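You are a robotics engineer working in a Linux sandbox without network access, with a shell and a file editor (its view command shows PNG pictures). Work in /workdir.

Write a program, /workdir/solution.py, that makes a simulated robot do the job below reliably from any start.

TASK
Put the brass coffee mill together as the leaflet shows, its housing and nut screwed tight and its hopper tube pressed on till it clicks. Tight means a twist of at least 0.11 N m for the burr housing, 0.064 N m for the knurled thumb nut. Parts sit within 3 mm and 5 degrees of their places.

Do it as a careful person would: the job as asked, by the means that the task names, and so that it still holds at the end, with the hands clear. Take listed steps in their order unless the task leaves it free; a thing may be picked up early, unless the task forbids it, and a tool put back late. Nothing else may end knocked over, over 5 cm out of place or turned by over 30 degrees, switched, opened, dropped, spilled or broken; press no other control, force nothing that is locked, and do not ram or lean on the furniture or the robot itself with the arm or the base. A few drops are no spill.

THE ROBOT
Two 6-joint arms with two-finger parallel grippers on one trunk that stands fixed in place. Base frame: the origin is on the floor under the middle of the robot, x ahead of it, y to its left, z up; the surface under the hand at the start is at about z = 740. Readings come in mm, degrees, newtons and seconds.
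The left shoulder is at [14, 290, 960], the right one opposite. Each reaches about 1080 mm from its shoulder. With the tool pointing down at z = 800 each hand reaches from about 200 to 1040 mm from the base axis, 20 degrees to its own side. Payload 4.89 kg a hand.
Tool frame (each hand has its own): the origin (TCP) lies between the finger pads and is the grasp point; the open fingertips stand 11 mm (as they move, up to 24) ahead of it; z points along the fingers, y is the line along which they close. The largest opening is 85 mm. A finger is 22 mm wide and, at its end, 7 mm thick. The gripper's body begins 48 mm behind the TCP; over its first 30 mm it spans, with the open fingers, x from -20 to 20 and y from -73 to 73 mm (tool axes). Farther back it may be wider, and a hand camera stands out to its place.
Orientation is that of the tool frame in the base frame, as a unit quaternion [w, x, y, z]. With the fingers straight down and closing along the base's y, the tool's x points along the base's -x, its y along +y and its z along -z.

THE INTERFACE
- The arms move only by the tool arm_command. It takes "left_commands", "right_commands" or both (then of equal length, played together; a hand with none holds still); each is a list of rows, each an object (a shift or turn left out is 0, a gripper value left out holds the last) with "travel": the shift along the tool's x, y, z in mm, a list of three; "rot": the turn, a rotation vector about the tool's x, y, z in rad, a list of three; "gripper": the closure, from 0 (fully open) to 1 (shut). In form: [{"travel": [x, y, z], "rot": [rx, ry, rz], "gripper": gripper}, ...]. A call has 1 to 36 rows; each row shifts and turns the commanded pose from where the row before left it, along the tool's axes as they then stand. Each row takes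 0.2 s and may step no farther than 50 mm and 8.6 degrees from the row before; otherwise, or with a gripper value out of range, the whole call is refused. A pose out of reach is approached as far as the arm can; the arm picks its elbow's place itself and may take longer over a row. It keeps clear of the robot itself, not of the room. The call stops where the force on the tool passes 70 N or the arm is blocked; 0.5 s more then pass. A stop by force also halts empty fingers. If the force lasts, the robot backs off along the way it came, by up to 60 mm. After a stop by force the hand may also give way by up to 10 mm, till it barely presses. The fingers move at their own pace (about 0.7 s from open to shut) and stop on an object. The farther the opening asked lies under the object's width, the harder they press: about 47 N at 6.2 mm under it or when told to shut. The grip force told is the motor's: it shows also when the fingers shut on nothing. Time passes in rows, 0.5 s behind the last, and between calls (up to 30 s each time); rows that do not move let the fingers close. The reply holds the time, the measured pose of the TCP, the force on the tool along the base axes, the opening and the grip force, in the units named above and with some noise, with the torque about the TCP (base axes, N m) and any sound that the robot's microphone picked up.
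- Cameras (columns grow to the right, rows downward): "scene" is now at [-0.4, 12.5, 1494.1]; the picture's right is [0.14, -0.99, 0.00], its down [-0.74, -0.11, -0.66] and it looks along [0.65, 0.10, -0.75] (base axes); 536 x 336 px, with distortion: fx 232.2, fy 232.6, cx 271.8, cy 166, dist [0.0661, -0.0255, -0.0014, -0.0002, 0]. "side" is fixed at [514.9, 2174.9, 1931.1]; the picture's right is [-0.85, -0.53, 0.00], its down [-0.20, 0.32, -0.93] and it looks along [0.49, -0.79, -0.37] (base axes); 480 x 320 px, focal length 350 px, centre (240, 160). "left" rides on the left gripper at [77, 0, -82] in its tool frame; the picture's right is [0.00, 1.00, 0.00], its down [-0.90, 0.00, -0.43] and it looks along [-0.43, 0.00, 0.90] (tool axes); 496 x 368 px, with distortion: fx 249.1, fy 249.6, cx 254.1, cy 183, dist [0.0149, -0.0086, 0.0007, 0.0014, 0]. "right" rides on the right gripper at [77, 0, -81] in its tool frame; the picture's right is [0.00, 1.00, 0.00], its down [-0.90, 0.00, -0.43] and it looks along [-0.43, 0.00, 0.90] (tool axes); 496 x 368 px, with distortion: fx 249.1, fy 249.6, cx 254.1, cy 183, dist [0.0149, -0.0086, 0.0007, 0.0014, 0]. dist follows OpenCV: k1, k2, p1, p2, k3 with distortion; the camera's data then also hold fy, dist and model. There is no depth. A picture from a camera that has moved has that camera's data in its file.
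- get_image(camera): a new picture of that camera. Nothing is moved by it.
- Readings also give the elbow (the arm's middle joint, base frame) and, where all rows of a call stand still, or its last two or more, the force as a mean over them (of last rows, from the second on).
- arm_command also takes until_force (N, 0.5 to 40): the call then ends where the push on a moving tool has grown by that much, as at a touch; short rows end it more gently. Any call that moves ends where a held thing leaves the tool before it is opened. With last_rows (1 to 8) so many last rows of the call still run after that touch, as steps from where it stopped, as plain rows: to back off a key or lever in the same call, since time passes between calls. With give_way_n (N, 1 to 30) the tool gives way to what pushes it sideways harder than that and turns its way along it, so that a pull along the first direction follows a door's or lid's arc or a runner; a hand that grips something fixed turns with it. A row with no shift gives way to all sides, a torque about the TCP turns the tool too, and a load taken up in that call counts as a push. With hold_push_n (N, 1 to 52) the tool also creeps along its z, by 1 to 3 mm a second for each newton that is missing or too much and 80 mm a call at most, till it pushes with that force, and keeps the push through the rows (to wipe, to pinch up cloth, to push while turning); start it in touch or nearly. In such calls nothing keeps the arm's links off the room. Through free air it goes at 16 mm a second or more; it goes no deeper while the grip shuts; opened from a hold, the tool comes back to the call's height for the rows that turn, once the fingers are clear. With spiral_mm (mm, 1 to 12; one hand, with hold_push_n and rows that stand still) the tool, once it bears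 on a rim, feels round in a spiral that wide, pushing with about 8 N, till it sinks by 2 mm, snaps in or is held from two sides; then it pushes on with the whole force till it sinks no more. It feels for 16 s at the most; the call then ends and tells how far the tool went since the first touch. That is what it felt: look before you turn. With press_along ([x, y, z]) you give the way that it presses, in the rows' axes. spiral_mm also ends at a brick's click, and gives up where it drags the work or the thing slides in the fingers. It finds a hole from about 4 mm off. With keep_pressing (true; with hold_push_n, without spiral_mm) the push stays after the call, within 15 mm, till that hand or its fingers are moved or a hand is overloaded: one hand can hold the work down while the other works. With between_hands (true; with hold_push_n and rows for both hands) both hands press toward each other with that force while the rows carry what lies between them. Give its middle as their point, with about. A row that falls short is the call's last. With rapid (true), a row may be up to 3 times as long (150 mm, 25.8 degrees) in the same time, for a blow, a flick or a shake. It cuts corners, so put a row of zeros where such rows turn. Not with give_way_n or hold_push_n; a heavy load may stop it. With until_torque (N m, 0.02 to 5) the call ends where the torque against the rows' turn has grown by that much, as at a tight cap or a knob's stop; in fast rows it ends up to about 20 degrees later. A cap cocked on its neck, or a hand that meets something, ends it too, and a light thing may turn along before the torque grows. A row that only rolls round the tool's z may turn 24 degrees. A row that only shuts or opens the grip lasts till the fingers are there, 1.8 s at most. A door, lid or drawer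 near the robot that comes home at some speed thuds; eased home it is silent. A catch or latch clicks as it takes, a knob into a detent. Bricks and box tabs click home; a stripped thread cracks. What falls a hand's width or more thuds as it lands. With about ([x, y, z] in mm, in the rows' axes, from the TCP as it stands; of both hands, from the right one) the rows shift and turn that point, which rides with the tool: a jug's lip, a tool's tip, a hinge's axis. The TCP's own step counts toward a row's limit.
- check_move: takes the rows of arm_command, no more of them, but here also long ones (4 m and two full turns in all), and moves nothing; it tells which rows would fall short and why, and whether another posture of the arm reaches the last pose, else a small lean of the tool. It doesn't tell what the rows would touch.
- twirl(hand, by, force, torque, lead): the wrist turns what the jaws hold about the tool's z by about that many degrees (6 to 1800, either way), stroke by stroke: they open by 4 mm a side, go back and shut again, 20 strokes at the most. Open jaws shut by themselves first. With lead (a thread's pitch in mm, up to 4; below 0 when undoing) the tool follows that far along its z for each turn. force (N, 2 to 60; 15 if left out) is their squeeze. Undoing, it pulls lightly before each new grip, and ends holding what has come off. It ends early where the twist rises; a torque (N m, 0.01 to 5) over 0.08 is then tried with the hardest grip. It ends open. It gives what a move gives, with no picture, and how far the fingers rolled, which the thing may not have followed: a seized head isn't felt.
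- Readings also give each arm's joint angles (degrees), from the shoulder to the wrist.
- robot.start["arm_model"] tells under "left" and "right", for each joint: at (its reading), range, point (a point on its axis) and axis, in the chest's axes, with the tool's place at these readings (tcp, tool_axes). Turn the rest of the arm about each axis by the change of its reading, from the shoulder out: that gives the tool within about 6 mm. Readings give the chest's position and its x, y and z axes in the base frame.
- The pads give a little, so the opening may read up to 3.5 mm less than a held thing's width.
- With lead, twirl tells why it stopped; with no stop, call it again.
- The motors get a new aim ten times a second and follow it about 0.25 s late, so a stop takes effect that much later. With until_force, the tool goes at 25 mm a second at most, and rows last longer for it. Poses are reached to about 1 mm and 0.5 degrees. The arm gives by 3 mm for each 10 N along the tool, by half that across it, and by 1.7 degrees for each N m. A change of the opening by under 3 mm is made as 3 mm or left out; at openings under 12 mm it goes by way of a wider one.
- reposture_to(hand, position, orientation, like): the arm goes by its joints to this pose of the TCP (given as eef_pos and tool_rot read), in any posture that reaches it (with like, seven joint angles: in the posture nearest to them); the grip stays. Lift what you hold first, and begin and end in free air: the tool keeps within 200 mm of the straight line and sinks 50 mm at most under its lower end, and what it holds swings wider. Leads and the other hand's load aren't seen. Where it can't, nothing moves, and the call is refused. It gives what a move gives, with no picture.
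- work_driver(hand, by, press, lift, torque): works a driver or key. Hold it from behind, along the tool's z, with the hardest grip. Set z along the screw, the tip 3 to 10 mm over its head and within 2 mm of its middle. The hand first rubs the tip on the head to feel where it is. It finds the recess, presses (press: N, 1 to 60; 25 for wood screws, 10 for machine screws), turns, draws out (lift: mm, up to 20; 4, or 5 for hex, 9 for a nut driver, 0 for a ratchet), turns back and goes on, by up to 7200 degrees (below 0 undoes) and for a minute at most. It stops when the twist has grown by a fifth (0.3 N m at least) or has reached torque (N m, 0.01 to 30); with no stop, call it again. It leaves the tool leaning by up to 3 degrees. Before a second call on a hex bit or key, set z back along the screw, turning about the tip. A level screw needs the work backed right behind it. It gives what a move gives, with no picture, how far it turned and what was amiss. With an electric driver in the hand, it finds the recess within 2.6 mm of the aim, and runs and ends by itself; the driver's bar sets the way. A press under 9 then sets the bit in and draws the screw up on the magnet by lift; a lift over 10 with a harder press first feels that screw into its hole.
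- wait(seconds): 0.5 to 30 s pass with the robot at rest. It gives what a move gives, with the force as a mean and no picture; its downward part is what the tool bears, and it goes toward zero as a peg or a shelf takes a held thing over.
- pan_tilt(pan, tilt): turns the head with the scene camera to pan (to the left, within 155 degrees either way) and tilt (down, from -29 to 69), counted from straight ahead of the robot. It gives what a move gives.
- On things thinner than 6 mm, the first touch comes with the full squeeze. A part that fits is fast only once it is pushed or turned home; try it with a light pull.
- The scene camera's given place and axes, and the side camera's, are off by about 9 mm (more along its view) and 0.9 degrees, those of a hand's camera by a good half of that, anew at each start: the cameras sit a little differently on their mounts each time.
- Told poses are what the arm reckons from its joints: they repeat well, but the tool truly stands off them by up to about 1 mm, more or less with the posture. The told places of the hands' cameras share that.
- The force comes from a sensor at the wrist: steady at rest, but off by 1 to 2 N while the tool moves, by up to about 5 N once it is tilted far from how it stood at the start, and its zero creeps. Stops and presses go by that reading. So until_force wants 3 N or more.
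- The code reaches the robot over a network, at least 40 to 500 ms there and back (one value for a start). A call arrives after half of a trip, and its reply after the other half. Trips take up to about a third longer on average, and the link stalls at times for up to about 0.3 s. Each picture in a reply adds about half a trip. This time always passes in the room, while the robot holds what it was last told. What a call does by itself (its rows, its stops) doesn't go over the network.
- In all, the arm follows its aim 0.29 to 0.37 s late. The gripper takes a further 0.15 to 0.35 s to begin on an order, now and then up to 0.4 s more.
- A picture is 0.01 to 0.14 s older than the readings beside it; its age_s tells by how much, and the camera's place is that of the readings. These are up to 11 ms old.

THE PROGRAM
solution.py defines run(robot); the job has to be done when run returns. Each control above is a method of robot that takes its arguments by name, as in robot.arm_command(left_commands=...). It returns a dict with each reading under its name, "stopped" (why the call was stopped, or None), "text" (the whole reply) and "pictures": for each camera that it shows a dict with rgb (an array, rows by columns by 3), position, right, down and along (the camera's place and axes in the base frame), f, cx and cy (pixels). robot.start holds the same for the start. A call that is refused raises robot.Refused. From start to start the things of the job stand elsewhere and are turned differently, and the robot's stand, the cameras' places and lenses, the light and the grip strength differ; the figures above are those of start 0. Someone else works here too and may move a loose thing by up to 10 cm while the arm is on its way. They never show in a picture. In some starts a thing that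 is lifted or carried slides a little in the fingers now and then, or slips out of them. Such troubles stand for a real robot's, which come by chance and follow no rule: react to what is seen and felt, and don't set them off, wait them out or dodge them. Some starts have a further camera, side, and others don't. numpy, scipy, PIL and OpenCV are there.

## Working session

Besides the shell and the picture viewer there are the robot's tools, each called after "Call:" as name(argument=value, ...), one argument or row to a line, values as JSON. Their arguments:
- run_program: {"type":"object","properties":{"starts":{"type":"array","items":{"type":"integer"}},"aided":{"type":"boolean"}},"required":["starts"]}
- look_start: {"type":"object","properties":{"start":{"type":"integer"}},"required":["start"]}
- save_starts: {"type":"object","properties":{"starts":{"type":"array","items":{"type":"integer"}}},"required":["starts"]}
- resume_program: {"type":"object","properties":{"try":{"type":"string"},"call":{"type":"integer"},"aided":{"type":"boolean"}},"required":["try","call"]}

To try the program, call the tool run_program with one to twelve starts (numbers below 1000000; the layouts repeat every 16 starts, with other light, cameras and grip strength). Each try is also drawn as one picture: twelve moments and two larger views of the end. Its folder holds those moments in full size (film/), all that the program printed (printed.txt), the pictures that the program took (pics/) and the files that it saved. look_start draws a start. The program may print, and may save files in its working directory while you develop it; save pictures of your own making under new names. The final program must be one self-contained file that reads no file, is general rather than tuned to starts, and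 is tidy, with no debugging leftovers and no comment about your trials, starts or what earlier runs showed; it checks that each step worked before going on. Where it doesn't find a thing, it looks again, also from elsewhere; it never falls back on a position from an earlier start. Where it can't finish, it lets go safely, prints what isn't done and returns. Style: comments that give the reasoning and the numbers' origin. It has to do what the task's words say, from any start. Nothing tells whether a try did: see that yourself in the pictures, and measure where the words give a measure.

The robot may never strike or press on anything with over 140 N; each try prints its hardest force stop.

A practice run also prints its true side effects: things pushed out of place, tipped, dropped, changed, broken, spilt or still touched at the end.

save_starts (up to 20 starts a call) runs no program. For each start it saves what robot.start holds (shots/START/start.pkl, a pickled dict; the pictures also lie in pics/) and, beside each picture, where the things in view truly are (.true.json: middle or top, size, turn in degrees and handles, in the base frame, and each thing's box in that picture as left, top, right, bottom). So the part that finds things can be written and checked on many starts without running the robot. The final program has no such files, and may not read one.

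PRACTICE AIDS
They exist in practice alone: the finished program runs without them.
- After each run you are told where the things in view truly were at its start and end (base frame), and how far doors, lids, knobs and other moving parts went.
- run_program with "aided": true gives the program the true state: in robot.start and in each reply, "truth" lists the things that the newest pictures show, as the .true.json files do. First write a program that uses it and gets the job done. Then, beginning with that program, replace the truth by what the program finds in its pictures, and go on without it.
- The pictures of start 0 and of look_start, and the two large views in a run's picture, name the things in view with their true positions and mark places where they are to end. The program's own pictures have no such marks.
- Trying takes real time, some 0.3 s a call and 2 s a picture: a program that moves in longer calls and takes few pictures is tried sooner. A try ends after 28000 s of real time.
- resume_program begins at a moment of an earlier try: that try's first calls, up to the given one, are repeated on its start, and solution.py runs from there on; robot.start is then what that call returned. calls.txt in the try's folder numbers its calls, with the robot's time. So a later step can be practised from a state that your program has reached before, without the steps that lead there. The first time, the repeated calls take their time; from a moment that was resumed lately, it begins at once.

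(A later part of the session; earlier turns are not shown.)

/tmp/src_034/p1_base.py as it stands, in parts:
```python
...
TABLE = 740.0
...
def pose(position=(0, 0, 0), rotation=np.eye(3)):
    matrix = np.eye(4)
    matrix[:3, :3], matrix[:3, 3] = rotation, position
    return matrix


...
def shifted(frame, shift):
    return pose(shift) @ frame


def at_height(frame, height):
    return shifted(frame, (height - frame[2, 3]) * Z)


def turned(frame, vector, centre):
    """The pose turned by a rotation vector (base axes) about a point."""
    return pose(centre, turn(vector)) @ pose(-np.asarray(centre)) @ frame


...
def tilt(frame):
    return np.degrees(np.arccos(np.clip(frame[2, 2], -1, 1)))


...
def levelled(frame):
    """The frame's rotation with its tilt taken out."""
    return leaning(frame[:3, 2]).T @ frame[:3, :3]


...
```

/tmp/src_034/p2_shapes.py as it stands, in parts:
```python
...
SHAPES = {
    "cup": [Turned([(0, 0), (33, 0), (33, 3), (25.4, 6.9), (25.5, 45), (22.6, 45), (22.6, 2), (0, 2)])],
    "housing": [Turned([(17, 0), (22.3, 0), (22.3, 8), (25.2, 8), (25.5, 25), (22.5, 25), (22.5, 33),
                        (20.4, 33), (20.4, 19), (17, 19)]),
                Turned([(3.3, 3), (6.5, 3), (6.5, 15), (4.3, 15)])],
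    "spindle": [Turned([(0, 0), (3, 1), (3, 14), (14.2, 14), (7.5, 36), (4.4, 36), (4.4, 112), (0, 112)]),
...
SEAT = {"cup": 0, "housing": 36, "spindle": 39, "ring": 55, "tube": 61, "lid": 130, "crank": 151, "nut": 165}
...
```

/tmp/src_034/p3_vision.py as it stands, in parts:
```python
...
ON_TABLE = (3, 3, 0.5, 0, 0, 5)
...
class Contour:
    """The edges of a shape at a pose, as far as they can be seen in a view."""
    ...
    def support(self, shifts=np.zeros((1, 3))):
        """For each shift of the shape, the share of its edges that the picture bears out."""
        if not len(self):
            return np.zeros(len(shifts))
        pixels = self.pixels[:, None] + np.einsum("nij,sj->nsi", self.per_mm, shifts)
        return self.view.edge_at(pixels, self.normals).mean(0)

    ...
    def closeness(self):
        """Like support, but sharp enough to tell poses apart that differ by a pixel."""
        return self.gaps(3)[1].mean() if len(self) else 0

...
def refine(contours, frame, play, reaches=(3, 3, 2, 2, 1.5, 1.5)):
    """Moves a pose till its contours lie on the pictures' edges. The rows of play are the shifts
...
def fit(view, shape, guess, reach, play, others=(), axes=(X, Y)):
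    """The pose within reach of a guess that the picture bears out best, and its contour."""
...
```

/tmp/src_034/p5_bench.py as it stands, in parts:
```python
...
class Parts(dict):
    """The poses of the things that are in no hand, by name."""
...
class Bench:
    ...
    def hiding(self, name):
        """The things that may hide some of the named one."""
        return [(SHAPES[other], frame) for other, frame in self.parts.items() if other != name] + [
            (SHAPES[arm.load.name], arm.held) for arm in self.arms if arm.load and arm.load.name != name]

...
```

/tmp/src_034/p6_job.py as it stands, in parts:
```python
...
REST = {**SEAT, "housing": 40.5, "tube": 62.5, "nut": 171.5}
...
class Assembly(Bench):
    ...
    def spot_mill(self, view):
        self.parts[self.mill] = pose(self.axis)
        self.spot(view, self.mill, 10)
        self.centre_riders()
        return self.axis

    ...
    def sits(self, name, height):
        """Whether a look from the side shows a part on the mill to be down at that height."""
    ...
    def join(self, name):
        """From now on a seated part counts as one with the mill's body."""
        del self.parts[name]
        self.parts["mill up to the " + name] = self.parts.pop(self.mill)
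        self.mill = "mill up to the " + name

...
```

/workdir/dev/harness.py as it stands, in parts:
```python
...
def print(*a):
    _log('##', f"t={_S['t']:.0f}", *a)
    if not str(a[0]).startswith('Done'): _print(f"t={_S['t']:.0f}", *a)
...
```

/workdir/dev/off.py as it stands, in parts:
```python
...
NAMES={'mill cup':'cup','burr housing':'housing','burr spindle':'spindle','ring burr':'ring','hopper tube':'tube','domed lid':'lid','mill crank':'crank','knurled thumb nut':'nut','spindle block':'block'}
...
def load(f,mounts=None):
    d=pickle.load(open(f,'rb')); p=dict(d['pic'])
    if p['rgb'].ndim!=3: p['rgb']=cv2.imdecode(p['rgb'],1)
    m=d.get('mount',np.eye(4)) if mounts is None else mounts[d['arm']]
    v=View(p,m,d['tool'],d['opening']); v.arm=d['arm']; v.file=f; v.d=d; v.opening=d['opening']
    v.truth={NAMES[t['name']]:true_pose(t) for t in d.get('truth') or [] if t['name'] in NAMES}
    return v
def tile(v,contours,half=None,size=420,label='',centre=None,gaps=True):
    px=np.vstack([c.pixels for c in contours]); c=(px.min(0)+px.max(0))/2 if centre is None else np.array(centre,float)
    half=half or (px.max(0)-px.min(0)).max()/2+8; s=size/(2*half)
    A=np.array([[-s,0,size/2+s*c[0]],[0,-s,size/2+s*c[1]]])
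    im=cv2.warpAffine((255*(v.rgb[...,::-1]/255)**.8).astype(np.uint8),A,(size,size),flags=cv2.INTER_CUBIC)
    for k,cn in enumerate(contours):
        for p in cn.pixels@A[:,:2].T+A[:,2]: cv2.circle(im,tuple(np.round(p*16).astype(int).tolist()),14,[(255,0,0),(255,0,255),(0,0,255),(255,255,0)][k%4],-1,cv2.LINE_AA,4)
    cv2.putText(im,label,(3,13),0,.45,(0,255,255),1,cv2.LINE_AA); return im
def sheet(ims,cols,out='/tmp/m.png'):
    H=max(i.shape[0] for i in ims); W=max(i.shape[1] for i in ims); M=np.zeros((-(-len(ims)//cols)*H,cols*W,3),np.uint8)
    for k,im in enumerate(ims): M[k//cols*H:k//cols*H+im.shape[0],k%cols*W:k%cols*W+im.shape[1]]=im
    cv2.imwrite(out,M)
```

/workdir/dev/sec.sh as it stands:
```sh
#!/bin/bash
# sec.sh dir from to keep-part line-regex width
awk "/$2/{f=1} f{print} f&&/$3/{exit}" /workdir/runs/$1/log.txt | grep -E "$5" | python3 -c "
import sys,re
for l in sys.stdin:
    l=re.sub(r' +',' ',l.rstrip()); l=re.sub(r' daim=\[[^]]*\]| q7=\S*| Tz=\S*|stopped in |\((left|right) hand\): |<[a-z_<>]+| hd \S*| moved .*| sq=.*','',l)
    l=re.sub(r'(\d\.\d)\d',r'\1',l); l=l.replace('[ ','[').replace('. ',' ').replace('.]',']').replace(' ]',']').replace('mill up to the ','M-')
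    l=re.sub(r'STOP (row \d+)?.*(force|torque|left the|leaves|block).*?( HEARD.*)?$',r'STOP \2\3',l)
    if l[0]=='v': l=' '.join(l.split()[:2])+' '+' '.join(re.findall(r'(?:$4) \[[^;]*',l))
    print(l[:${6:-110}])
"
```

```bash
cd /workdir && cat > dev/s2.py <<'E'
# s2.py globs : all sits pictures, with truth, old and new statistic
exec(open('/workdir/dev/off.py').read())
rows=[]
for d in sorted(x for g in sys.argv[1:] for x in glob.glob('/workdir/runs/'+g)):
    L=open(d+'/log.txt').read().split('\n')
    for i,l in enumerate(L):
        if l[:1]=='v': last=l[:4]
        if l.startswith('   sits '):
            name=l.split()[1]; v=load(glob.glob(f'{d}/{last}_*')[0])
            if 'mill' not in v.d or v.d['mill'] not in SHAPES: continue
            t=[t for t in v.d['truth'] or [] if NAMES.get(t['name'])==name]
            ax=v.d['parts'][v.d['mill']][:2,3]
            tr='none' if not t else ('away' if norm(np.array(t[0]['centre'][:2])-ax)>45 or t[0]['foot_top_z'][0]<760 else f"z{t[0]['foot_top_z'][0]-740-SEAT[name]:.0f}t{t[0]['tilt']:.0f}")
            rows.append((name,d.split('/')[-1],last,tr,l.split()[4],l.split()[5],v.file))
pickle.dump(rows,open('/tmp/sits.pkl','wb'))
for name in SEAT:
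    print(name,' | '.join(f"{r[1][2]}.{r[1].split('start')[1]} {r[3]} {r[4]} {r[5][3:]}" for r in rows if r[0]==name))
E
python3 dev/s2.py '033*' '034*'
```

```text
cup 
housing 3.10 z4t0 -0.5 .68 | 3.10 z0t0 -0.5 .65 | 3.11 z4t0 0.0 .64 | 3.11 z0t0 0.0 .61 | 3.12 z4t0 -0.5 .60 | 3.12 z0t0 0.0 .55 | 3.15 z4t0 -0.5 .57 | 3.15 z0t0 -0.5 .48 | 3.2 z4t0 -0.5 .56 | 3.2 z0t0 0.0 .51 | 3.3 z4t0 -0.5 .63 | 3.3 z0t0 0.0 .57 | 3.30 z4t0 0.5 .65 | 3.30 z0t0 0.5 .60 | 3.4 z4t0 -0.5 .59 | 3.4 z0t0 0.0 .53 | 3.5 z4t0 -0.5 .69 | 3.5 z0t0 -0.5 .65 | 3.6 z4t0 -0.5 .61 | 3.6 z0t0 0.0 .54 | 3.8 z4t0 -0.5 .57 | 3.8 z0t0 0.0 .50 | 3.9 z4t0 0.0 .47 | 3.9 z0t0 0.0 .44 | 4.100 z4t0 0.0 .59 | 4.100 z0t0 0.5 .56 | 4.101 away -2.0 .24 | 4.101 z1t180 -4.0 .63 | 4.101 z1t180 0.5 .54 | 4.102 z4t0 0.0 .55 | 4.102 z0t0 0.5 .48 | 4.103 z4t0 0.0 .58 | 4.103 z0t0 0.0 .54 | 4.104 z4t0 0.5 .61 | 4.104 z0t0 0.0 .56 | 4.105 z4t0 0.0 .59 | 4.105 z0t0 0.0 .55 | 4.107 z4t0 0.0 .60 | 4.107 z0t0 0.0 .60 | 4.109 z4t0 0.0 .55 | 4.109 z0t0 0.5 .47 | 4.96 z4t0 0.0 .52 | 4.96 z0t0 0.0 .47 | 4.97 none -2.5 .26 | 4.97 z1t180 -4.5 .46 | 4.97 z1t180 -0.5 .46 | 4.98 z-9t30 -4.0 .25 | 4.98 z-9t29 -4.0 .24 | 4.98 z-8t25 -2.5 .28 | 4.98 z-7t24 1.5 .33 | 4.98 z-11t31 -3.0 .28 | 4.98 z-11t31 -3.0 .24 | 4.98 z4t0 0.5 .57 | 4.98 z0t0 0.5 .53 | 4.99 z4t0 0.0 .62 | 4.99 z0t0 0.5 .53
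spindle 3.10 z0t0 2.0 .52 | 3.11 z0t0 1.5 .54 | 3.12 z0t0 1.5 .52 | 3.15 z-1t3 1.5 .43 | 3.2 z0t0 1.5 .50 | 3.3 z0t0 1.0 .54 | 3.30 z0t0 2.0 .47 | 3.4 z-1t3 1.5 .46 | 3.5 z-1t3 1.0 .58 | 3.6 z0t0 1.5 .49 | 3.8 z0t0 2.0 .48 | 3.9 z0t0 1.5 .35 | 3.9 z0t0 1.0 .39 | 4.100 z-1t4 3.0 .25 | 4.100 z0t0 2.0 .51 | 4.102 z0t0 2.5 .47 | 4.103 z0t0 1.5 .51 | 4.104 away 9.5 .11 | 4.104 z0t0 2.0 .53 | 4.105 z-1t3 2.0 .50 | 4.107 z0t0 2.0 .48 | 4.109 away 11.5 .16 | 4.109 z0t0 2.5 .42 | 4.96 z0t0 0.5 .43 | 4.97 away 1.5 .15 | 4.98 z0t0 1.0 .47 | 4.99 z0t0 2.0 .50
ring 3.10 z0t0 0.0 .75 | 3.11 z0t0 0.0 .69 | 3.12 z0t0 0.0 .72 | 3.15 z0t0 0.0 .72 | 3.2 z0t0 0.5 .63 | 3.3 z0t0 0.5 .73 | 3.30 z0t0 1.0 .69 | 3.4 z0t0 0.0 .68 | 3.5 z0t0 0.5 .72 | 3.6 z0t0 0.5 .70 | 3.8 z0t0 0.5 .69 | 3.9 z0t0 0.0 .59 | 4.100 z0t0 0.0 .72 | 4.102 z0t0 0.0 .60 | 4.103 z0t0 0.5 .60 | 4.104 z0t0 1.0 .67 | 4.105 z0t0 0.0 .66 | 4.107 z0t0 0.5 .67 | 4.109 away 1.0 .37 | 4.96 z0t0 0.5 .68 | 4.98 z0t0 1.0 .66 | 4.99 z0t0 0.0 .68
tube 3.10 z1t0 0.0 .72 | 3.10 z0t0 0.0 .68 | 3.11 z1t0 -0.5 .68 | 3.11 z0t0 0.0 .64 | 3.12 z1t0 0.0 .74 | 3.12 z0t0 -0.5 .67 | 3.15 z1t0 -0.5 .61 | 3.15 z0t0 -0.5 .58 | 3.2 z1t0 0.0 .72 | 3.2 z0t0 0.0 .68 | 3.3 z1t0 0.0 .70 | 3.3 z0t0 0.0 .67 | 3.30 z1t0 0.5 .66 | 3.30 z0t0 0.5 .61 | 3.4 z1t0 0.0 .68 | 3.4 z0t0 0.0 .62 | 3.5 z1t0 0.0 .69 | 3.5 z0t0 -0.5 .64 | 3.6 z1t0 -0.5 .68 | 3.6 z0t0 0.0 .65 | 3.8 z1t0 0.5 .70 | 3.8 z0t0 1.0 .63 | 4.100 z1t0 -1.0 .76 | 4.100 z0t0 0.0 .69 | 4.103 z1t0 -0.5 .68 | 4.103 z0t0 0.0 .63 | 4.104 z1t0 -0.5 .75 | 4.104 z0t0 0.0 .67 | 4.107 none 12.5 .19 | 4.107 z1t0 0.0 .73 | 4.107 z0t0 0.5 .65 | 4.109 z-1t8 -1.0 .28 | 4.109 z-1t8 -3.0 .39 | 4.109 z-1t8 1.5 .30 | 4.109 z1t0 0.0 .65 | 4.109 z0t0 0.5 .62 | 4.96 z1t0 0.5 .67 | 4.96 z0t0 1.0 .59 | 4.98 z1t0 0.0 .68 | 4.98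 z0t0 0.0 .63 | 4.99 z1t0 1.0 .68 | 4.99 z0t0 1.5 .63
lid 3.10 z0t0 -0.5 .65 | 3.11 z0t0 -0.5 .60 | 3.12 z0t0 0.0 .63 | 3.15 z0t0 -3.0 .37 | 3.2 z0t0 -0.5 .62 | 3.3 z0t0 0.0 .59 | 3.30 z0t0 -3.0 .37 | 3.4 z0t0 -3.0 .42 | 3.5 z0t0 -3.0 .36 | 3.5 z0t0 -3.0 .58 | 3.6 z0t0 0.5 .58 | 3.8 z0t0 -3.0 .45 | 4.100 z0t0 0.0 .56 | 4.103 z0t0 0.0 .49 | 4.104 z0t0 0.0 .56 | 4.107 z0t0 0.5 .53 | 4.109 z0t0 0.0 .52 | 4.96 away -0.5 .24 | 4.96 z0t0 0.0 .52 | 4.98 z0t0 0.5 .51 | 4.99 z0t0 1.5 .53
crank 3.10 z-6t6 1.0 .44 | 3.11 z-1t3 -3.0 .19 | 3.11 z-2t3 -3.0 .34 | 3.11 z-6t6 -3.0 .29 | 3.11 z-6t6 -3.0 .33 | 3.11 z-1t2 -3.0 .30 | 3.11 z-2t3 -3.0 .32 | 3.11 z-1t2 -3.0 .30 | 3.11 z-2t3 -3.0 .24 | 3.11 z-6t7 -3.0 .35 | 3.12 z-3t4 0.0 .45 | 3.15 z0t2 -3.0 .26 | 3.2 z-3t4 -3.0 .35 | 3.2 z-6t6 -3.0 .30 | 3.2 z0t1 -3.0 .30 | 3.2 z-3t4 -3.0 .27 | 3.2 z-2t3 0.5 .41 | 3.3 away 2.5 .17 | 3.30 z-1t2 2.0 .48 | 3.4 z-3t4 -3.0 .37 | 3.5 z-3t4 -1.0 .56 | 3.6 z-6t6 -3.0 .38 | 3.8 z-6t6 -3.0 .44 | 4.100 away 0.0 .26 | 4.100 z-2t3 0.0 .58 | 4.103 z-2t3 1.0 .39 | 4.104 z-3t4 -1.0 .53 | 4.109 z-3t4 -0.5 .47 | 4.96 away 12.0 .20 | 4.96 z-6t6 -0.5 .44 | 4.98 z-6t7 -0.5 .37 | 4.99 z-6t6 -0.5 .33 | 4.99 z-6t6 -0.5 .31 | 4.99 z-1t2 -0.5 .36
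nut 3.10 z6t1 -0.5 .67 | 3.10 z0t1 0.0 .60 | 3.12 z6t1 -0.5 .67 | 3.12 z0t1 0.5 .60 | 3.2 z6t1 -0.5 .74 | 3.2 z2t1 -8.0 .68 | 3.2 z0t1 -0.5 .65 | 3.30 z6t0 0.5 .49 | 3.30 z0t1 1.5 .52 | 3.4 z6t1 -5.5 .62 | 3.4 z0t1 -3.0 .71 | 3.5 z6t0 -0.5 .69 | 3.5 z0t1 -3.0 .43 | 3.6 z6t0 -4.5 .65 | 3.6 z0t1 -6.5 .67 | 3.6 z0t1 -6.0 .69 | 3.8 z6t1 -4.0 .45 | 3.8 z0t1 1.0 .65 | 4.100 z6t1 0.0 .64 | 4.100 z0t1 -0.5 .52 | 4.103 away -7.5 .24 | 4.103 z6t179 1.0 .43 | 4.103 z0t179 -1.0 .47 | 4.104 z6t0 0.0 .54 | 4.104 z0t0 -0.5 .60 | 4.109 away -4.5 .17 | 4.109 z6t1 1.0 .48 | 4.109 z0t1 -0.5 .49 | 4.96 z6t0 -0.5 .65 | 4.96 z0t1 -2.0 .50 | 4.98 away -8.5 .25 | 4.98 away -5.5 .29 | 4.99 away 14.5 .31 | 4.99 none -5.0 .28
```

```bash
cd /workdir && grep -h "^final \(crank\|nut\|spindle\)" runs/03[34]_start{2,4,5,8,10,12,30,96,100,103,104}/log.txt 2>/dev/null | paste - - - | sed 's/final //g; s/\.0//g' | cut -c1-150
cat > dev/s3.py <<'E'
exec(open('/workdir/dev/off.py').read())
rows=pickle.load(open('/tmp/sits.pkl','rb'))
class J(Assembly):
    def __init__(s,v): s.parts=Parts(v.d['parts']); s.mill=v.d['mill']; s.arms=[]; s.square=0j
out={}
for name,d,last,tr,l0,s0,f in rows:
    if name not in sys.argv[1:] or (d[2]=='3' and name in('lid','crank','nut')): continue
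    v=load(f); j=J(v)
    try: j.spot_mill(v)
    except Trouble: continue
    frame=at_height(j.parts[name],TABLE+SEAT[name]); others=j.hiding(name); shape=SHAPES[name]
    res=[]
    lifts=np.arange(-3,15+REST[name]-SEAT[name],.5)
    side=v.pose[:3,0]
    if name=='crank': gs=[turned(frame,a*frame[:3,1]+b*Z,frame[:3,3]) for a in (0,3,6) for b in (-3,0,3)]
    elif name=='spindle': gs=[turned(pose(frame[:3,3],levelled(frame)),a*np.cross(side,Z),frame[:3,3]) for a in np.arange(-4,4.1,1)]
    else: gs=[frame]
    for g in gs:
        s=Contour(v,shape,g,others).support(np.outer(lifts,Z)); g=shifted(g,lifts[s.argmax()]*Z)
        c=Contour(v,shape,g,others); play=np.zeros((5,6)); play[0,:3]=side*.5; play[1,2]=1; play[2:,3:]=np.eye(3)
        T=refine([c],g,play); res.append((c.closeness(),c.support()[0],T))
    cl,s,T=max(res,key=first)
    out.setdefault(name,[]).append(f"{d.split('start')[1]} {tr}: {T[2,3]-TABLE-SEAT[name]:.1f} t{tilt(T):.0f} {s*100:.0f} {cl*100:.0f}")
for n in out: print(n,' | '.join(out[n]))
E
python3 dev/s3.py spindle ring lid crank nut housing tube
```

```text
spindle [556, 28, 847] -172 1	crank [519, 23, 907] -173 4	nut [555, 28, 912] 111 1
spindle [626, 22, 847] 111 1	crank [591, 9, 907] -159 4	nut [625, 22, 912] 1 1
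crank [586, -142, 907] 175 3	nut [621, -145, 912] 18 1	spindle [626, 140, 847] -154 1
crank [593, 124, 907] -154 3	nut [626, 140, 912] 17 1	spindle [568, 41, 847] -161 1
crank [534, 28, 907] -161 3	nut [568, 40, 912] 98 1	crank [620, 20, 907] -144 3
nut [649, 42, 912] 8 1	spindle [726, -2, 847] -123 1	crank [706, -32, 907] -123 4
nut [726, -2, 912] 109 1	crank [601, -27, 907] -170 4	nut [636, -21, 912] -148 1
crank [636, 46, 907] 56 3	nut [616, 16, 912] 77 1	crank [526, 20, 907] -166 3
nut [561, 28, 912] 11 179	spindle [622, 139, 847] 76 0	crank [613, 104, 907] -104 3
nut [622, 139, 912] 42 0		
housing 10 z4t0: 4.1 t0 68 37 | 10 z0t0: -0.0 t0 65 35 | 11 z4t0: 4.7 t0 64 32 | 11 z0t0: 0.2 t0 61 29 | 12 z4t0: 4.3 t0 60 31 | 12 z0t0: 0.3 t0 56 29 | 15 z4t0: 3.9 t0 58 25 | 15 z0t0: -0.2 t0 48 21 | 2 z4t0: 4.0 t0 56 28 | 2 z0t0: 0.1 t0 51 25 | 3 z4t0: 4.3 t0 63 34 | 3 z0t0: 0.4 t0 57 29 | 30 z4t0: 5.3 t1 66 36 | 30 z0t0: 0.9 t0 61 31 | 4 z4t0: 4.3 t0 59 30 | 4 z0t0: 0.4 t0 53 26 | 5 z4t0: 4.1 t0 69 39 | 5 z0t0: -0.2 t0 64 34 | 6 z4t0: 4.3 t0 61 33 | 6 z0t0: 0.3 t0 54 28 | 8 z4t0: 4.3 t0 58 28 | 8 z0t0: 0.1 t0 50 25 | 9 z4t0: 4.3 t0 48 21 | 9 z0t0: -0.1 t0 44 19 | 100 z4t0: 4.1 t1 59 31 | 100 z0t0: -0.0 t0 53 30 | 101 away: 2.9 t0 24 11 | 101 z1t180: 0.1 t1 65 34 | 101 z1t180: 0.3 t0 53 28 | 102 z4t0: 4.1 t1 56 28 | 102 z0t0: 0.2 t0 48 23 | 103 z4t0: 4.2 t1 58 29 | 103 z0t0: 0.0 t0 54 27 | 104 z4t0: 4.5 t1 66 34 | 104 z0t0: -0.1 t1 58 30 | 105 z4t0: 4.5 t1 59 31 | 105 z0t0: -0.1 t0 54 29 | 107 z4t0: 4.1 t1 61 32 | 107 z0t0: -0.3 t1 60 34 | 109 z4t0: 4.2 t1 56 28 | 109 z0t0: 0.1 t0 48 23 | 96 z4t0: 4.1 t1 53 24 | 96 z0t0: -0.2 t0 48 24 | 97 none: 16.4 t0 25 8 | 97 z1t180: -0.3 t1 48 24 | 97 z1t180: -0.7 t0 45 23 | 98 z-9t30: 1.0 t0 24 9 | 98 z-9t29: 0.9 t0 25 9 | 98 z-8t25: 1.4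 t0 27 11 | 98 z-7t24: 5.9 t0 32 8 | 98 z-11t31: 1.5 t0 27 11 | 98 z-11t31: 1.2 t0 25 8 | 98 z4t0: 4.4 t1 56 30 | 98 z0t0: 0.3 t1 54 26 | 99 z4t0: 4.0 t1 63 33 | 99 z0t0: -0.1 t1 53 27
spindle 10 z0t0: 0.9 t0 50 31 | 11 z0t0: 0.8 t0 54 32 | 12 z0t0: 1.1 t0 51 32 | 15 z-1t3: -1.0 t1 47 25 | 2 z0t0: 1.1 t0 45 31 | 3 z0t0: 1.3 t0 53 34 | 30 z0t0: 1.5 t0 48 27 | 4 z-1t3: 2.3 t3 51 25 | 5 z-1t3: 0.1 t1 57 34 | 6 z0t0: 1.1 t0 48 25 | 8 z0t0: 2.2 t0 48 25 | 9 z0t0: 0.8 t0 43 19 | 9 z0t0: 0.7 t0 42 19 | 100 z-1t4: 2.4 t4 52 33 | 100 z0t0: 2.3 t0 55 35 | 102 z0t0: 1.0 t0 48 25 | 103 z0t0: 1.6 t0 46 28 | 104 away: 7.5 t4 16 8 | 104 z0t0: 1.2 t0 49 31 | 105 z-1t3: 1.5 t2 53 28 | 107 z0t0: 1.3 t0 47 31 | 109 away: 5.9 t3 14 7 | 109 z0t0: 1.0 t0 40 22 | 96 z0t0: 1.7 t0 46 27 | 97 away: 1.0 t2 21 10 | 98 z0t0: 1.1 t0 47 32 | 99 z0t0: 2.1 t0 48 25
ring 10 z0t0: -0.2 t0 74 56 | 11 z0t0: -0.2 t0 69 48 | 12 z0t0: -0.4 t0 73 54 | 15 z0t0: -0.4 t0 71 47 | 2 z0t0: 0.1 t0 64 48 | 3 z0t0: 0.1 t0 71 54 | 30 z0t0: 0.9 t0 68 48 | 4 z0t0: -0.2 t0 68 48 | 5 z0t0: 0.4 t0 72 55 | 6 z0t0: -0.1 t0 70 49 | 8 z0t0: 0.4 t0 68 49 | 9 z0t0: -0.2 t0 58 37 | 100 z0t0: -0.3 t0 72 52 | 102 z0t0: -0.1 t0 60 35 | 103 z0t0: 0.3 t0 57 35 | 104 z0t0: 0.6 t0 69 47 | 105 z0t0: -0.0 t0 66 44 | 107 z0t0: 0.4 t0 64 47 | 109 away: 1.1 t0 36 9 | 96 z0t0: 0.2 t0 67 47 | 98 z0t0: 0.6 t0 64 39 | 99 z0t0: -0.3 t0 66 44
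tube 10 z1t0: 1.3 t0 72 42 | 10 z0t0: -0.1 t0 68 40 | 11 z1t0: 0.9 t0 69 39 | 11 z0t0: -0.1 t0 64 37 | 12 z1t0: 1.4 t0 74 45 | 12 z0t0: -0.2 t0 67 41 | 15 z1t0: 0.8 t0 61 29 | 15 z0t0: -0.6 t0 58 29 | 2 z1t0: 1.4 t0 72 44 | 2 z0t0: 0.2 t0 68 41 | 3 z1t0: 1.5 t0 71 41 | 3 z0t0: 0.4 t0 68 40 | 30 z1t0: 2.3 t0 68 39 | 30 z0t0: 0.7 t0 63 35 | 4 z1t0: 1.7 t0 68 39 | 4 z0t0: 0.3 t0 62 35 | 5 z1t0: 1.6 t0 70 38 | 5 z0t0: 0.1 t0 64 36 | 6 z1t0: 1.3 t0 69 42 | 6 z0t0: 0.3 t0 64 39 | 8 z1t0: 2.2 t0 70 43 | 8 z0t0: 1.0 t0 63 37 | 100 z1t0: 0.8 t0 77 46 | 100 z0t0: 0.1 t1 70 50 | 103 z1t0: 0.9 t1 71 44 | 103 z0t0: -0.3 t1 64 39 | 104 z1t0: 1.0 t1 78 49 | 104 z0t0: -0.1 t1 68 45 | 107 none: 13.5 t0 19 7 | 107 z1t0: 1.8 t1 75 49 | 107 z0t0: 0.4 t1 67 45 | 109 z-1t8: 0.2 t0 26 11 | 109 z-1t8: -1.6 t1 42 18 | 109 z-1t8: 2.4 t1 30 13 | 109 z1t0: 1.5 t1 68 47 | 109 z0t0: 0.4 t1 62 44 | 96 z1t0: 1.8 t0 67 43 | 96 z0t0: 0.8 t0 60 40 | 98 z1t0: 1.4 t2 72 46 | 98 z0t0: 0.0 t0 63 38 | 99 z1t0: 2.3 t1 69 44 | 99 z0t0: 1.2 t1 64 43
lid 100 z0t0: 0.3 t0 56 40 | 103 z0t0: -0.0 t0 49 31 | 104 z0t0: 0.2 t1 56 36 | 107 z0t0: 0.4 t1 53 36 | 109 z0t0: 0.4 t0 53 37 | 96 away: -0.2 t0 24 10 | 96 z0t0: 0.5 t0 51 35 | 98 z0t0: 0.5 t0 51 33 | 99 z0t0: 1.0 t1 54 41
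crank 100 away: 7.2 t1 33 18 | 100 z-2t3: 2.7 t3 57 36 | 103 z-2t3: 1.0 t0 57 26 | 104 z-3t4: 2.3 t6 58 32 | 109 z-3t4: 2.2 t3 55 30 | 96 away: -2.4 t6 21 7 | 96 z-6t6: 2.9 t7 56 35 | 98 z-6t7: 0.8 t6 52 22 | 99 z-6t6: 2.4 t6 52 22 | 99 z-6t6: 2.4 t6 49 23 | 99 z-1t2: 5.8 t6 50 25
nut 100 z6t1: 6.4 t0 62 43 | 100 z0t1: -0.2 t0 51 22 | 103 away: -0.3 t0 24 10 | 103 z6t179: 7.0 t0 43 16 | 103 z0t179: -1.0 t0 50 20 | 104 z6t0: 7.0 t0 57 33 | 104 z0t0: -0.3 t0 62 40 | 109 away: 2.6 t0 17 6 | 109 z6t1: 5.8 t0 45 11 | 109 z0t1: -0.5 t0 51 18 | 96 z6t0: 5.5 t0 60 36 | 96 z0t1: -1.5 t0 49 28 | 98 away: -1.6 t0 23 10 | 98 away: 0.7 t0 29 8 | 99 away: 21.4 t0 31 15 | 99 none: 1.8 t0 29 6
```

```bash
cd /workdir && for k in 2 3; do sed "s/shape=SHAPES\[name\]$/shape=SHAPES[name][:$k]/; s/ or (d\[2\]=='3' and name in('lid','crank','nut'))//" dev/s3.py > /tmp/s3.py; python3 /tmp/s3.py crank | tr '|' '\n' | tail -10 | tr '\n' '|'; echo; done
grep -h "fit spot<let_go" runs/03[34]*/log.txt | awk '{a[$3]=a[$3]" "substr($4,5)} END{for(k in a) print k,a[k]}'
```

```text
 100 z-2t3: 0.1 t6 61 32 | 103 z-2t3: 0.9 t0 39 19 | 104 z-3t4: -0.4 t6 60 36 | 109 z-3t4: -0.1 t6 52 25 | 96 away: 11.8 t0 20 10 | 96 z-6t6: 0.2 t6 54 32 | 98 z-6t7: 0.0 t6 42 21 | 99 z-6t6: -0.1 t6 40 12 | 99 z-6t6: -0.7 t3 34 13 | 99 z-1t2: -1.5 t6 37 17|
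 100 z-2t3: 2.4 t4 55 35 | 103 z-2t3: 1.0 t0 48 23 | 104 z-3t4: 1.9 t3 55 34 | 109 z-3t4: 2.2 t3 52 29 | 96 away: 11.1 t0 22 8 | 96 z-6t6: 2.8 t6 51 33 | 98 z-6t7: 0.3 t6 42 20 | 99 z-6t6: 1.8 t6 41 18 | 99 z-6t6: 2.0 t6 40 18 | 99 z-1t2: 4.0 t3 39 18|
spindle  57 56 53 45 56 52 59 46 53 59 48 57 48 60 38 46 56 45 55 56 52 42 48 43 42 53 17 55 59
nut  81 83 80 79 80 86 82 86 88 43 69 86 45 76 79 45 39 44 47 45 52
lid  81 83 85 80 82 83 81 80 86 82 80 84 85 83 73 86 83 78 66 77 79 88
ring  78 80 74 75 78 70 66 69 83 78 74 70 79 73 71 75 72 65 61 70 76 78
tube  84 83 84 76 87 85 82 78 79 81 82 80 75 76 58 83 64 73 68 79 83 84 84
crank  69 79 75 77 77 76 76 76 75 79 77 81 73 81 72 73 73 71 13 54 71 81 71 78 21 83 59 79 78 16 69 69 72 72 73
housing  84 82 79 75 80 80 76 72 85 81 79 72 79 57 45 77 67 84 79 73 75 73 51 50 41 44 41 53 57 47 45 41 41 69 83
```

```bash
cd /workdir && n=$(grep -n "chaos crank" runs/034_start107/log.txt | cut -d: -f1); grep -n "^##" runs/034_start107/log.txt | tail -14 | cut -c1-120; sed -n "$((n-4)),$((n+3))p" runs/034_start107/log.txt | cut -c1-130; echo; grep -E "^##|fit spot.*spindle|detect spindle" runs/034_start101/log.txt | cut -c1-140 | sed -n 8,24p
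```

```text
457:## chaos lid
459:## t=666 Trying again: the lid is not in the fingers.
514:## t=733 Done: put the lid on
524:## chaos crank
526:## t=754 Trying again: the crank is not in the fingers.
551:## t=801 Trying again: the crank is nowhere to be seen.
554:## t=803 Trying again: the crank has not been found yet.
582:## t=847 Trying again: the crank is nowhere to be seen.
585:## t=850 Trying again: the crank has not been found yet.
612:## t=893 Trying again: the crank is nowhere to be seen.
615:## t=895 Trying again: the crank has not been found yet.
640:## t=936 Trying again: the crank is nowhere to be seen.
643:## t=938 Stopped: the crank has not been found yet. Not done: put the crank on, screw the thumb nut on.
655:## t=945 end cpu 73 calls 489
v094 reach_for<take crank [639, -152] z740 y-52 t0 sq=-28
   fit spot<reach_for crank s=0.88 [ 617.91 -124.54  739.8 ] tilt [0. 0.] hd -52.3 moved [-0.04 -0.03 -0.1 ]
c376 t=744.8 r jaws<take n=1 p=[ 621.8 -130.4  768.5] daim=[ 0.6  0.1 -0.2] yaw=-52.6 q7=48 w=16.0 g=48.7 F=[-0.4   0.49  0.67] Tz
c377 t=746.2 r take<fetch n=3 p=[ 621.6 -130.5  793.4] daim=[ 0.8  0.2 -0.2] yaw=-52.6 q7=48 w=16.0 g=48.6 F=[-0.4  0.6 -0.7] Tz=0
## chaos crank
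c378 t=754.4 r travel<bring n=35 p=[540.4  59.5 949.9] daim=[0. 0. 0.] yaw=-216.3 q7=-99 w=38.1 g=0.0 F=[ 1.8 -0.2 -0.1] Tz=-0.08 
## t=754 Trying again: the crank is not in the fingers.
c379 t=755.3 l jaws<release n=1 p=[ 430.   560.2 1060.2] daim=[ 0.  -0.2 -0.2] yaw=0.0 q7=40 w=85.1 g=0.1 F=[-0.76 -0.1  -0.51] Tz

   fit spot<reach_for spindle s=0.63 [667.75  46.26 744.97] tilt [0. 0.] hd 31.0 moved [-0.56  1.17  0.  ]
   fit spot<reach_for spindle s=0.60 [667.91  46.08 744.93] tilt [0. 0.] hd 31.5 moved [ 0.16 -0.18 -0.04]
   fit spot_load<bring spindle s=0.55 [ 659.13 -209.53  821.86] tilt [0.14 0.01] hd 179.9 moved [-19.43  36.26  -3.76]
## t=324 Trying again: the spindle does not go in.
   fit spot_load<bring spindle s=0.55 [ 659.12 -210.82  819.66] tilt [-0.02  0.25] hd 179.8 moved [-18.69  34.71  -5.29]
## t=416 Trying again: the spindle does not go in.
## chaos spindle
## t=421 Trying again: the spindle is not in the fingers.
   detect spindle [554.2  -75.73 755.34] tilt [-47.95 -82.01] hd -30.3
   detect spindle [553.68 -73.7  755.55] tilt [-50.25 -80.62] hd -31.9
   fit spot<reach_for spindle s=0.49 [562.   -81.49 755.55] tilt [-49.92 -80.83] hd -31.7 moved [ 8.32 -7.79 -0.01]
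   fit spot<reach_for spindle s=0.34 [565.75 -83.11 755.65] tilt [-49.96 -80.8 ] hd -31.7 moved [ 3.75 -1.62  0.1 ]
## t=449 Trying again: the spindle is not where it was.
   detect spindle [554.16 -75.75 755.35] tilt [-47.95 -82.01] hd -30.3
   detect spindle [552.87 -73.25 755.57] tilt [-50.17 -80.67] hd -31.9
   fit spot<reach_for spindle s=0.45 [554.71 -77.47 755.52] tilt [-50.24 -80.63] hd -31.9 moved [ 1.84 -4.23 -0.05]
   fit spot<reach_for spindle s=0.28 [556.46 -79.33 755.47] tilt [-50.69 -80.35] hd -32.2 moved [ 1.76 -1.86 -0.04]
```

```bash
cd /workdir && for s in 101 102 104 105 107 109 97; do echo -n "$s: "; grep -B1 -E "fit spot<(reach_for|put_down) spindle.* 75[45]\." runs/034_start$s/log.txt | grep -v '^--' | paste - - | python3 -c "
import sys,re
for l in list(sys.stdin)[:4]:
    m=re.search(r'spindle (\[[^;]*?t\d+)',l); print(l[:4],m and m.group(1),re.search(r's=\S+',l).group(0),end=' | ')
print()"; done
cat > /tmp/a.py <<'E'
exec(open('/workdir/dev/off.py').read())
ims=[]
for a in sys.argv[1:]:
    d,ns,name=a.split(':')
    for n in ns.split(','):
        v=load(glob.glob(f'/workdir/runs/{d}/v{int(n):03d}_*')[0]); T=v.d['parts'][name]
        T,c=fit(v,SHAPES[name],T,6,ON_TABLE); ims.append(tile(v,[c],None,450,f'{d} {n} {c.support()[0]:.2f}'))
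sheet(ims,2)
E
cp /tmp/a.py dev/ft.py; grep -n -B1 "fit spot<reach_for spindle.* 755" runs/034_start101/log.txt | grep -o "v[0-9][0-9][0-9]" | head -4
```

```text
101: v044 [498, -41] z723 y59 t97 s=0.49 | v045 [498, -41] z723 y59 t97 s=0.34 | v050 [498, -41] z723 y59 t97 s=0.45 | v051 [498, -41] z723 y59 t97 s=0.28 | 
102: v036 [783, -163] z726 y81 t96 s=0.47 | v037 [783, -163] z726 y81 t96 s=0.44 | 
104: v040 [566, 161] z725 y-50 t96 s=0.44 | v041 [566, 161] z725 y-50 t96 s=0.38 | 
105: v032 [572, 5] z726 y-29 t96 s=0.49 | v033 [572, 5] z726 y-29 t96 s=0.50 | 
107: v038 [785, -215] z726 y180 t96 s=0.53 | v039 [785, -215] z726 y180 t96 s=0.51 | 
109: v038 [743, -224] z727 y-25 t96 s=0.54 | v039 [743, -224] z727 y-25 t96 s=0.52 | 
97: v052 [591, -84] z725 y62 t96 s=0.54 | v053 [591, -84] z725 y62 t96 s=0.46 | 
v044
v045
v050
v051
```

```bash
cd /workdir && python3 dev/ft.py 034_start101:44,45:spindle 034_start104:41:spindle 034_start107:39:spindle
```

```text
(no output)
```

View /tmp/m.png

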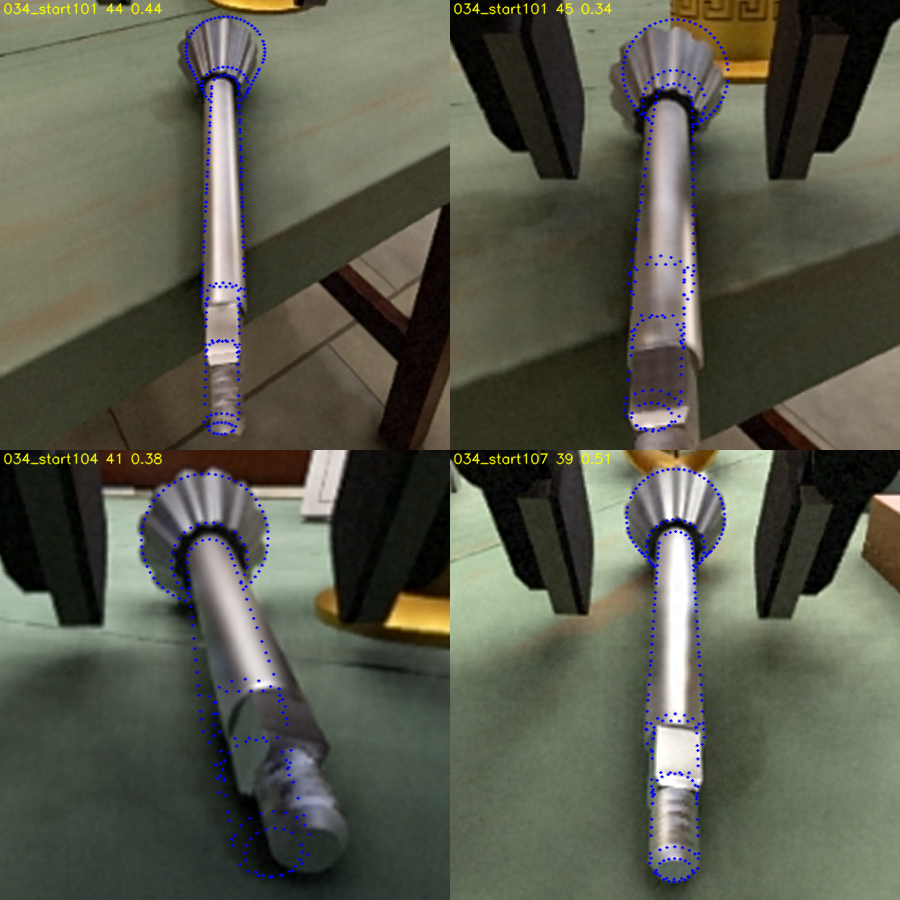

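```bash
cd /workdir && grep -E "^##" runs/034_start103/log.txt | cut -c1-70 | tr '\n' ' ' | sed 's/Trying again: the//g; s/## //g'; echo; echo; dev/sec.sh 034_start103 "chaos crank" "put the crank on" crank "detect|^v.*(reach_for|put_down)|^##" 90 | uniq -s5 | head -30; echo; dev/sec.sh 034_start103 "chaos ring" "put the ring" ring "detect|fit spot.*ring|^v.*(reach_for|put_down)|^##" 90 | head -20
```

```text
t=32 Done: find the parts t=69 Done: stand the cup within reach chaos housing t=162 Done: screw the burr housing into the cup t=230 Done: put the spindle in chaos ring t=254  ring is not in the fingers. t=290  ring is not in the fingers. t=340  ring is not where it was. t=368  ring is not where it was. t=515 Done: put the ring burr in chaos tube t=554  tube is not in the fingers. t=638 Done: press the hopper tube on t=673 Done: put the lid on chaos crank t=695  crank is not in the fingers. t=798  crank cannot be brought upright into a hand t=865  crank cannot be brought upright into a hand t=876  crank is not in the fingers. t=911  crank is not where it was. t=1026 Done: put the crank on chaos nut t=1088  nut did not sit right. t=1299 Done: screw the thumb nut on t=1308 end cpu 87 calls 689 

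## chaos crank
## t=695 Trying again: the crank is not in the fingers.
 detect crank [613.6 -31.4 749.4] tilt [-73.7 -51.6]
 detect crank [614.1 -32.3 749.4] tilt [-74.2 -50.8]
v100 reach_for crank [576, -38] z738 y-143 t90
v102 put_down crank [709, 50] z738 y-55 t90
v103 reach_for crank [709, 50] z738 y-55 t90
v105 put_down crank [710, 50] z738 y-55 t90
v106 reach_for crank [710, 50] z738 y-55 t90
v108 put_down crank [711, 50] z738 y-57 t90
v109 reach_for crank [711, 50] z738 y-57 t90
v111 put_down crank [710, 50] z738 y-57 t90
## t=798 Trying again: the crank cannot be brought upright into a hand.
v112 reach_for crank [710, 50] z738 y-57 t90
v114 put_down crank [710, 51] z738 y-56 t90
v115 reach_for crank [710, 51] z738 y-56 t90
v117 put_down crank [711, 50] z738 y-59 t90
v118 reach_for crank [711, 50] z738 y-59 t90
v120 put_down crank [710, 51] z738 y-59 t90
v121 reach_for crank [710, 51] z738 y-59 t90
v123 put_down crank [710, 50] z738 y-59 t90
## t=865 Trying again: the crank cannot be brought upright into a hand.
v124 reach_for crank [710, 50] z738 y-59 t90
## t=876 Trying again: the crank is not in the fingers.
 detect crank [702.8 88.0 749.5] tilt [44.3 -78.2]
 detect crank [702.2 89.2 749.5] tilt [38.9 -81.1]
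v130 reach_for crank [704, 49] z738 y-62 t90
## t=911 Trying again: the crank is not where it was.
 detect crank [702.1 87.6 749.5] tilt [42.7 -79.1]
 detect crank [698.8 88.2 749.5] tilt [44.7 -78.0]

## chaos ring
## t=254 Trying again: the ring is not in the fingers.
 detect ring [661.2 -97.8 739.9] tilt [0 0]
 detect ring [660.3 -98.7 739.9] tilt [0 0]
v034 reach_for ring [660, -98] z740 y-180 t0
 fit spot ring s=0.7 [660.4 -97.1 739.7] tilt [0 0]
v035 reach_for ring [660, -98] z740 y-180 t0
 fit spot ring s=0.8 [660.3 -97.2 739.8] tilt [0 0]
## t=290 Trying again: the ring is not in the fingers.
 detect ring [625.3 -156.2 763.9] tilt [0.0 -0]
 detect ring [624.8 -157.4 763.8] tilt [0.0 0]
v040 reach_for 
 fit spot ring s=0.5 [625.7 -156.0 763.7] tilt [0.0 0]
v041 reach_for 
 fit spot ring s=0.5 [626.1 -155.6 764.2] tilt [0.0 -0]
v042 put_down ring [734, 39] z735 y158 t88
 fit spot ring s=0.3 [730.9 25.0 759.9] tilt [-87.4 23.2]
## t=340 Trying again: the ring is not where it was.
 detect ring [731.3 25.5 759.9] tilt [-87.6 20.6]
 detect ring [738.4 49.8 759.9] tilt [84.0 -32.2]
```

```bash
cd /workdir && python3 dev/ft.py 034_start103:39,41,42:ring 034_start103:107:crank; cat dev/mock.py
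```

```text
# kinematic mock: runs the whole job's planning on true layouts (optionally with parts moved)
exec(open('/workdir/dev/off.py').read())
import json, time
def layout(s):
    T={}
    for d in glob.glob('/workdir/shots/*'):
        if int(d.split('/')[-1])%16==s:
            for f in glob.glob(d+'/pics/*.true.json'):
                for t in json.load(open(f))['things']: T[t['name']]=t
    return {NAMES[n]:true_pose(t) for n,t in T.items() if n in NAMES}
CLOCK=[0]
def setpose(arm,T,q=None):
    r=arm.readings; x,y,z,w=Rotation.from_matrix(T[:3,:3]).as_quat()
    r[arm.name+'_eef_pos']=T[:3,3].copy(); r[arm.name+'_tool_rot']=[w,x,y,z]
    p=arm.posture(T)
    if p is not None: r[arm.name+'_joint angles']=[0]*6+[p[0][5]]
    else: print('    !! out of range',T[:3,3],yaw_of(T),sys._getframe(3).f_code.co_name)
def call(self,control,**a):
    rows=a[self.name+'_commands']; CLOCK[0]+=len(rows)*.2+.9; setpose(self,self.aim); self.stopped=None
    if 'gripper' in rows[0]: self.readings[self.name+'_grip_width']=85.2*(1-rows[0]['gripper'])
    if 'until_torque' in a or sys._getframe(3).f_code.co_name=='put_down' and 'until_force' in a: self.stopped='x'
Arm.call=call; Arm.look=lambda s:type('V',(),{'told':np.eye(4),'tool':s.pose}); Arm.bear=lambda s,*a:setattr(s,'heard','snap')
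def cl(s):
    if s.load: s.readings[s.name+'_grip_width']=s.load.width
Arm.check_load=cl
for n in dir(Assembly):
    if n.startswith('spot'): setattr(Assembly,n,lambda s,*a,**k:s.parts.get(s.mill,np.eye(4))[:3,3])
Assembly.sits=lambda s,n,h:s.side_views(s.axis+(h+HEIGHT[n]/2-10)*Z,1)
_v=Assembly.views_of_load
def _w(s,a):
    V=_v(s,a)
    if a.load.name=='spindle': print([int(wrapped(yaw_of(v.tool)-yaw_of(a.aim))) for v in V[:-1]],end=' ')
    return V
Assembly.views_of_load=_w
def trial(s,rng=None):
    class R: start=pickle.load(open(f'/workdir/shots/{s}/start.pkl','rb')); Refused=OSError
    A=Assembly(R); P=layout(s); P['block']=shifted(P['spindle'],-5*Z)
    xy=np.array([placed(T,MIDDLE[n]) for n,T in P.items()]); front,back=xy[:,0].min()-5,xy[:,0].max()+100
    msg=''
    if rng is not None:
        n=rng.choice([k for k in P if k not in('spindle','block')])
        for _ in range(99):
            T=shifted(P[n],rng.uniform(60,100)*direction(rng.uniform(0,360))); c=placed(T,MIDDLE[n])
            if front<c[0]<back-50 and min(cdist(placed(T,CLOUD[n]),placed(F,CLOUD[k])).min() for k,F in P.items() if k!=n)>20: P[n]=T; msg=f'{n}->{c[:2]}'; break
    def explore():
        A.park(); nv=[len(A.survey(a)) for a in A.arms]; A.parts=Parts(P); assert nv==[4,4],nv
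        A.walls=np.array([(back,y,1005) for y in np.arange(-210,211,10.)+xy[:,1].mean()])
        A.spots=np.array([(x,y,740.) for x in np.arange(front,back-60,10) for y in range(-400,500,10)])
    A.explore=explore; CLOCK[0]=0; t=time.time(); sh=[]; o=A.shift; A.shift=lambda n,*a:(sh.append(n),o(n,*a))[1]
    try:
        for st in A.steps(): st[1](*st[2:])
        A.park(); res='ok'
    except Trouble as e: res=f'FAIL {st[0]}: {e}'
    if res!='ok' or rng is None: print(s,msg,res,A.parts.get(A.mill,np.eye(4))[:2,3],sh,f'{CLOCK[0]:.0f}s cpu {time.time()-t:.0f}',flush=True)
    return A
if __name__=='__main__':
    for s in (map(int,sys.argv[2:]) if sys.argv[2:] else range(16)):
        for k in range(max(1,int(sys.argv[1]))): trial(s,np.random.default_rng(s*100+k) if int(sys.argv[1]) else None)Traceback (most recent call last):
  File "/workdir/dev/ft.py", line 6, in <module>
    v=load(glob.glob(f'/workdir/runs/{d}/v{int(n):03d}_*')[0]); T=v.d['parts'][name]
                                                                  ~~~~~~~~~~~~^^^^^^
KeyError: 'ring'
```

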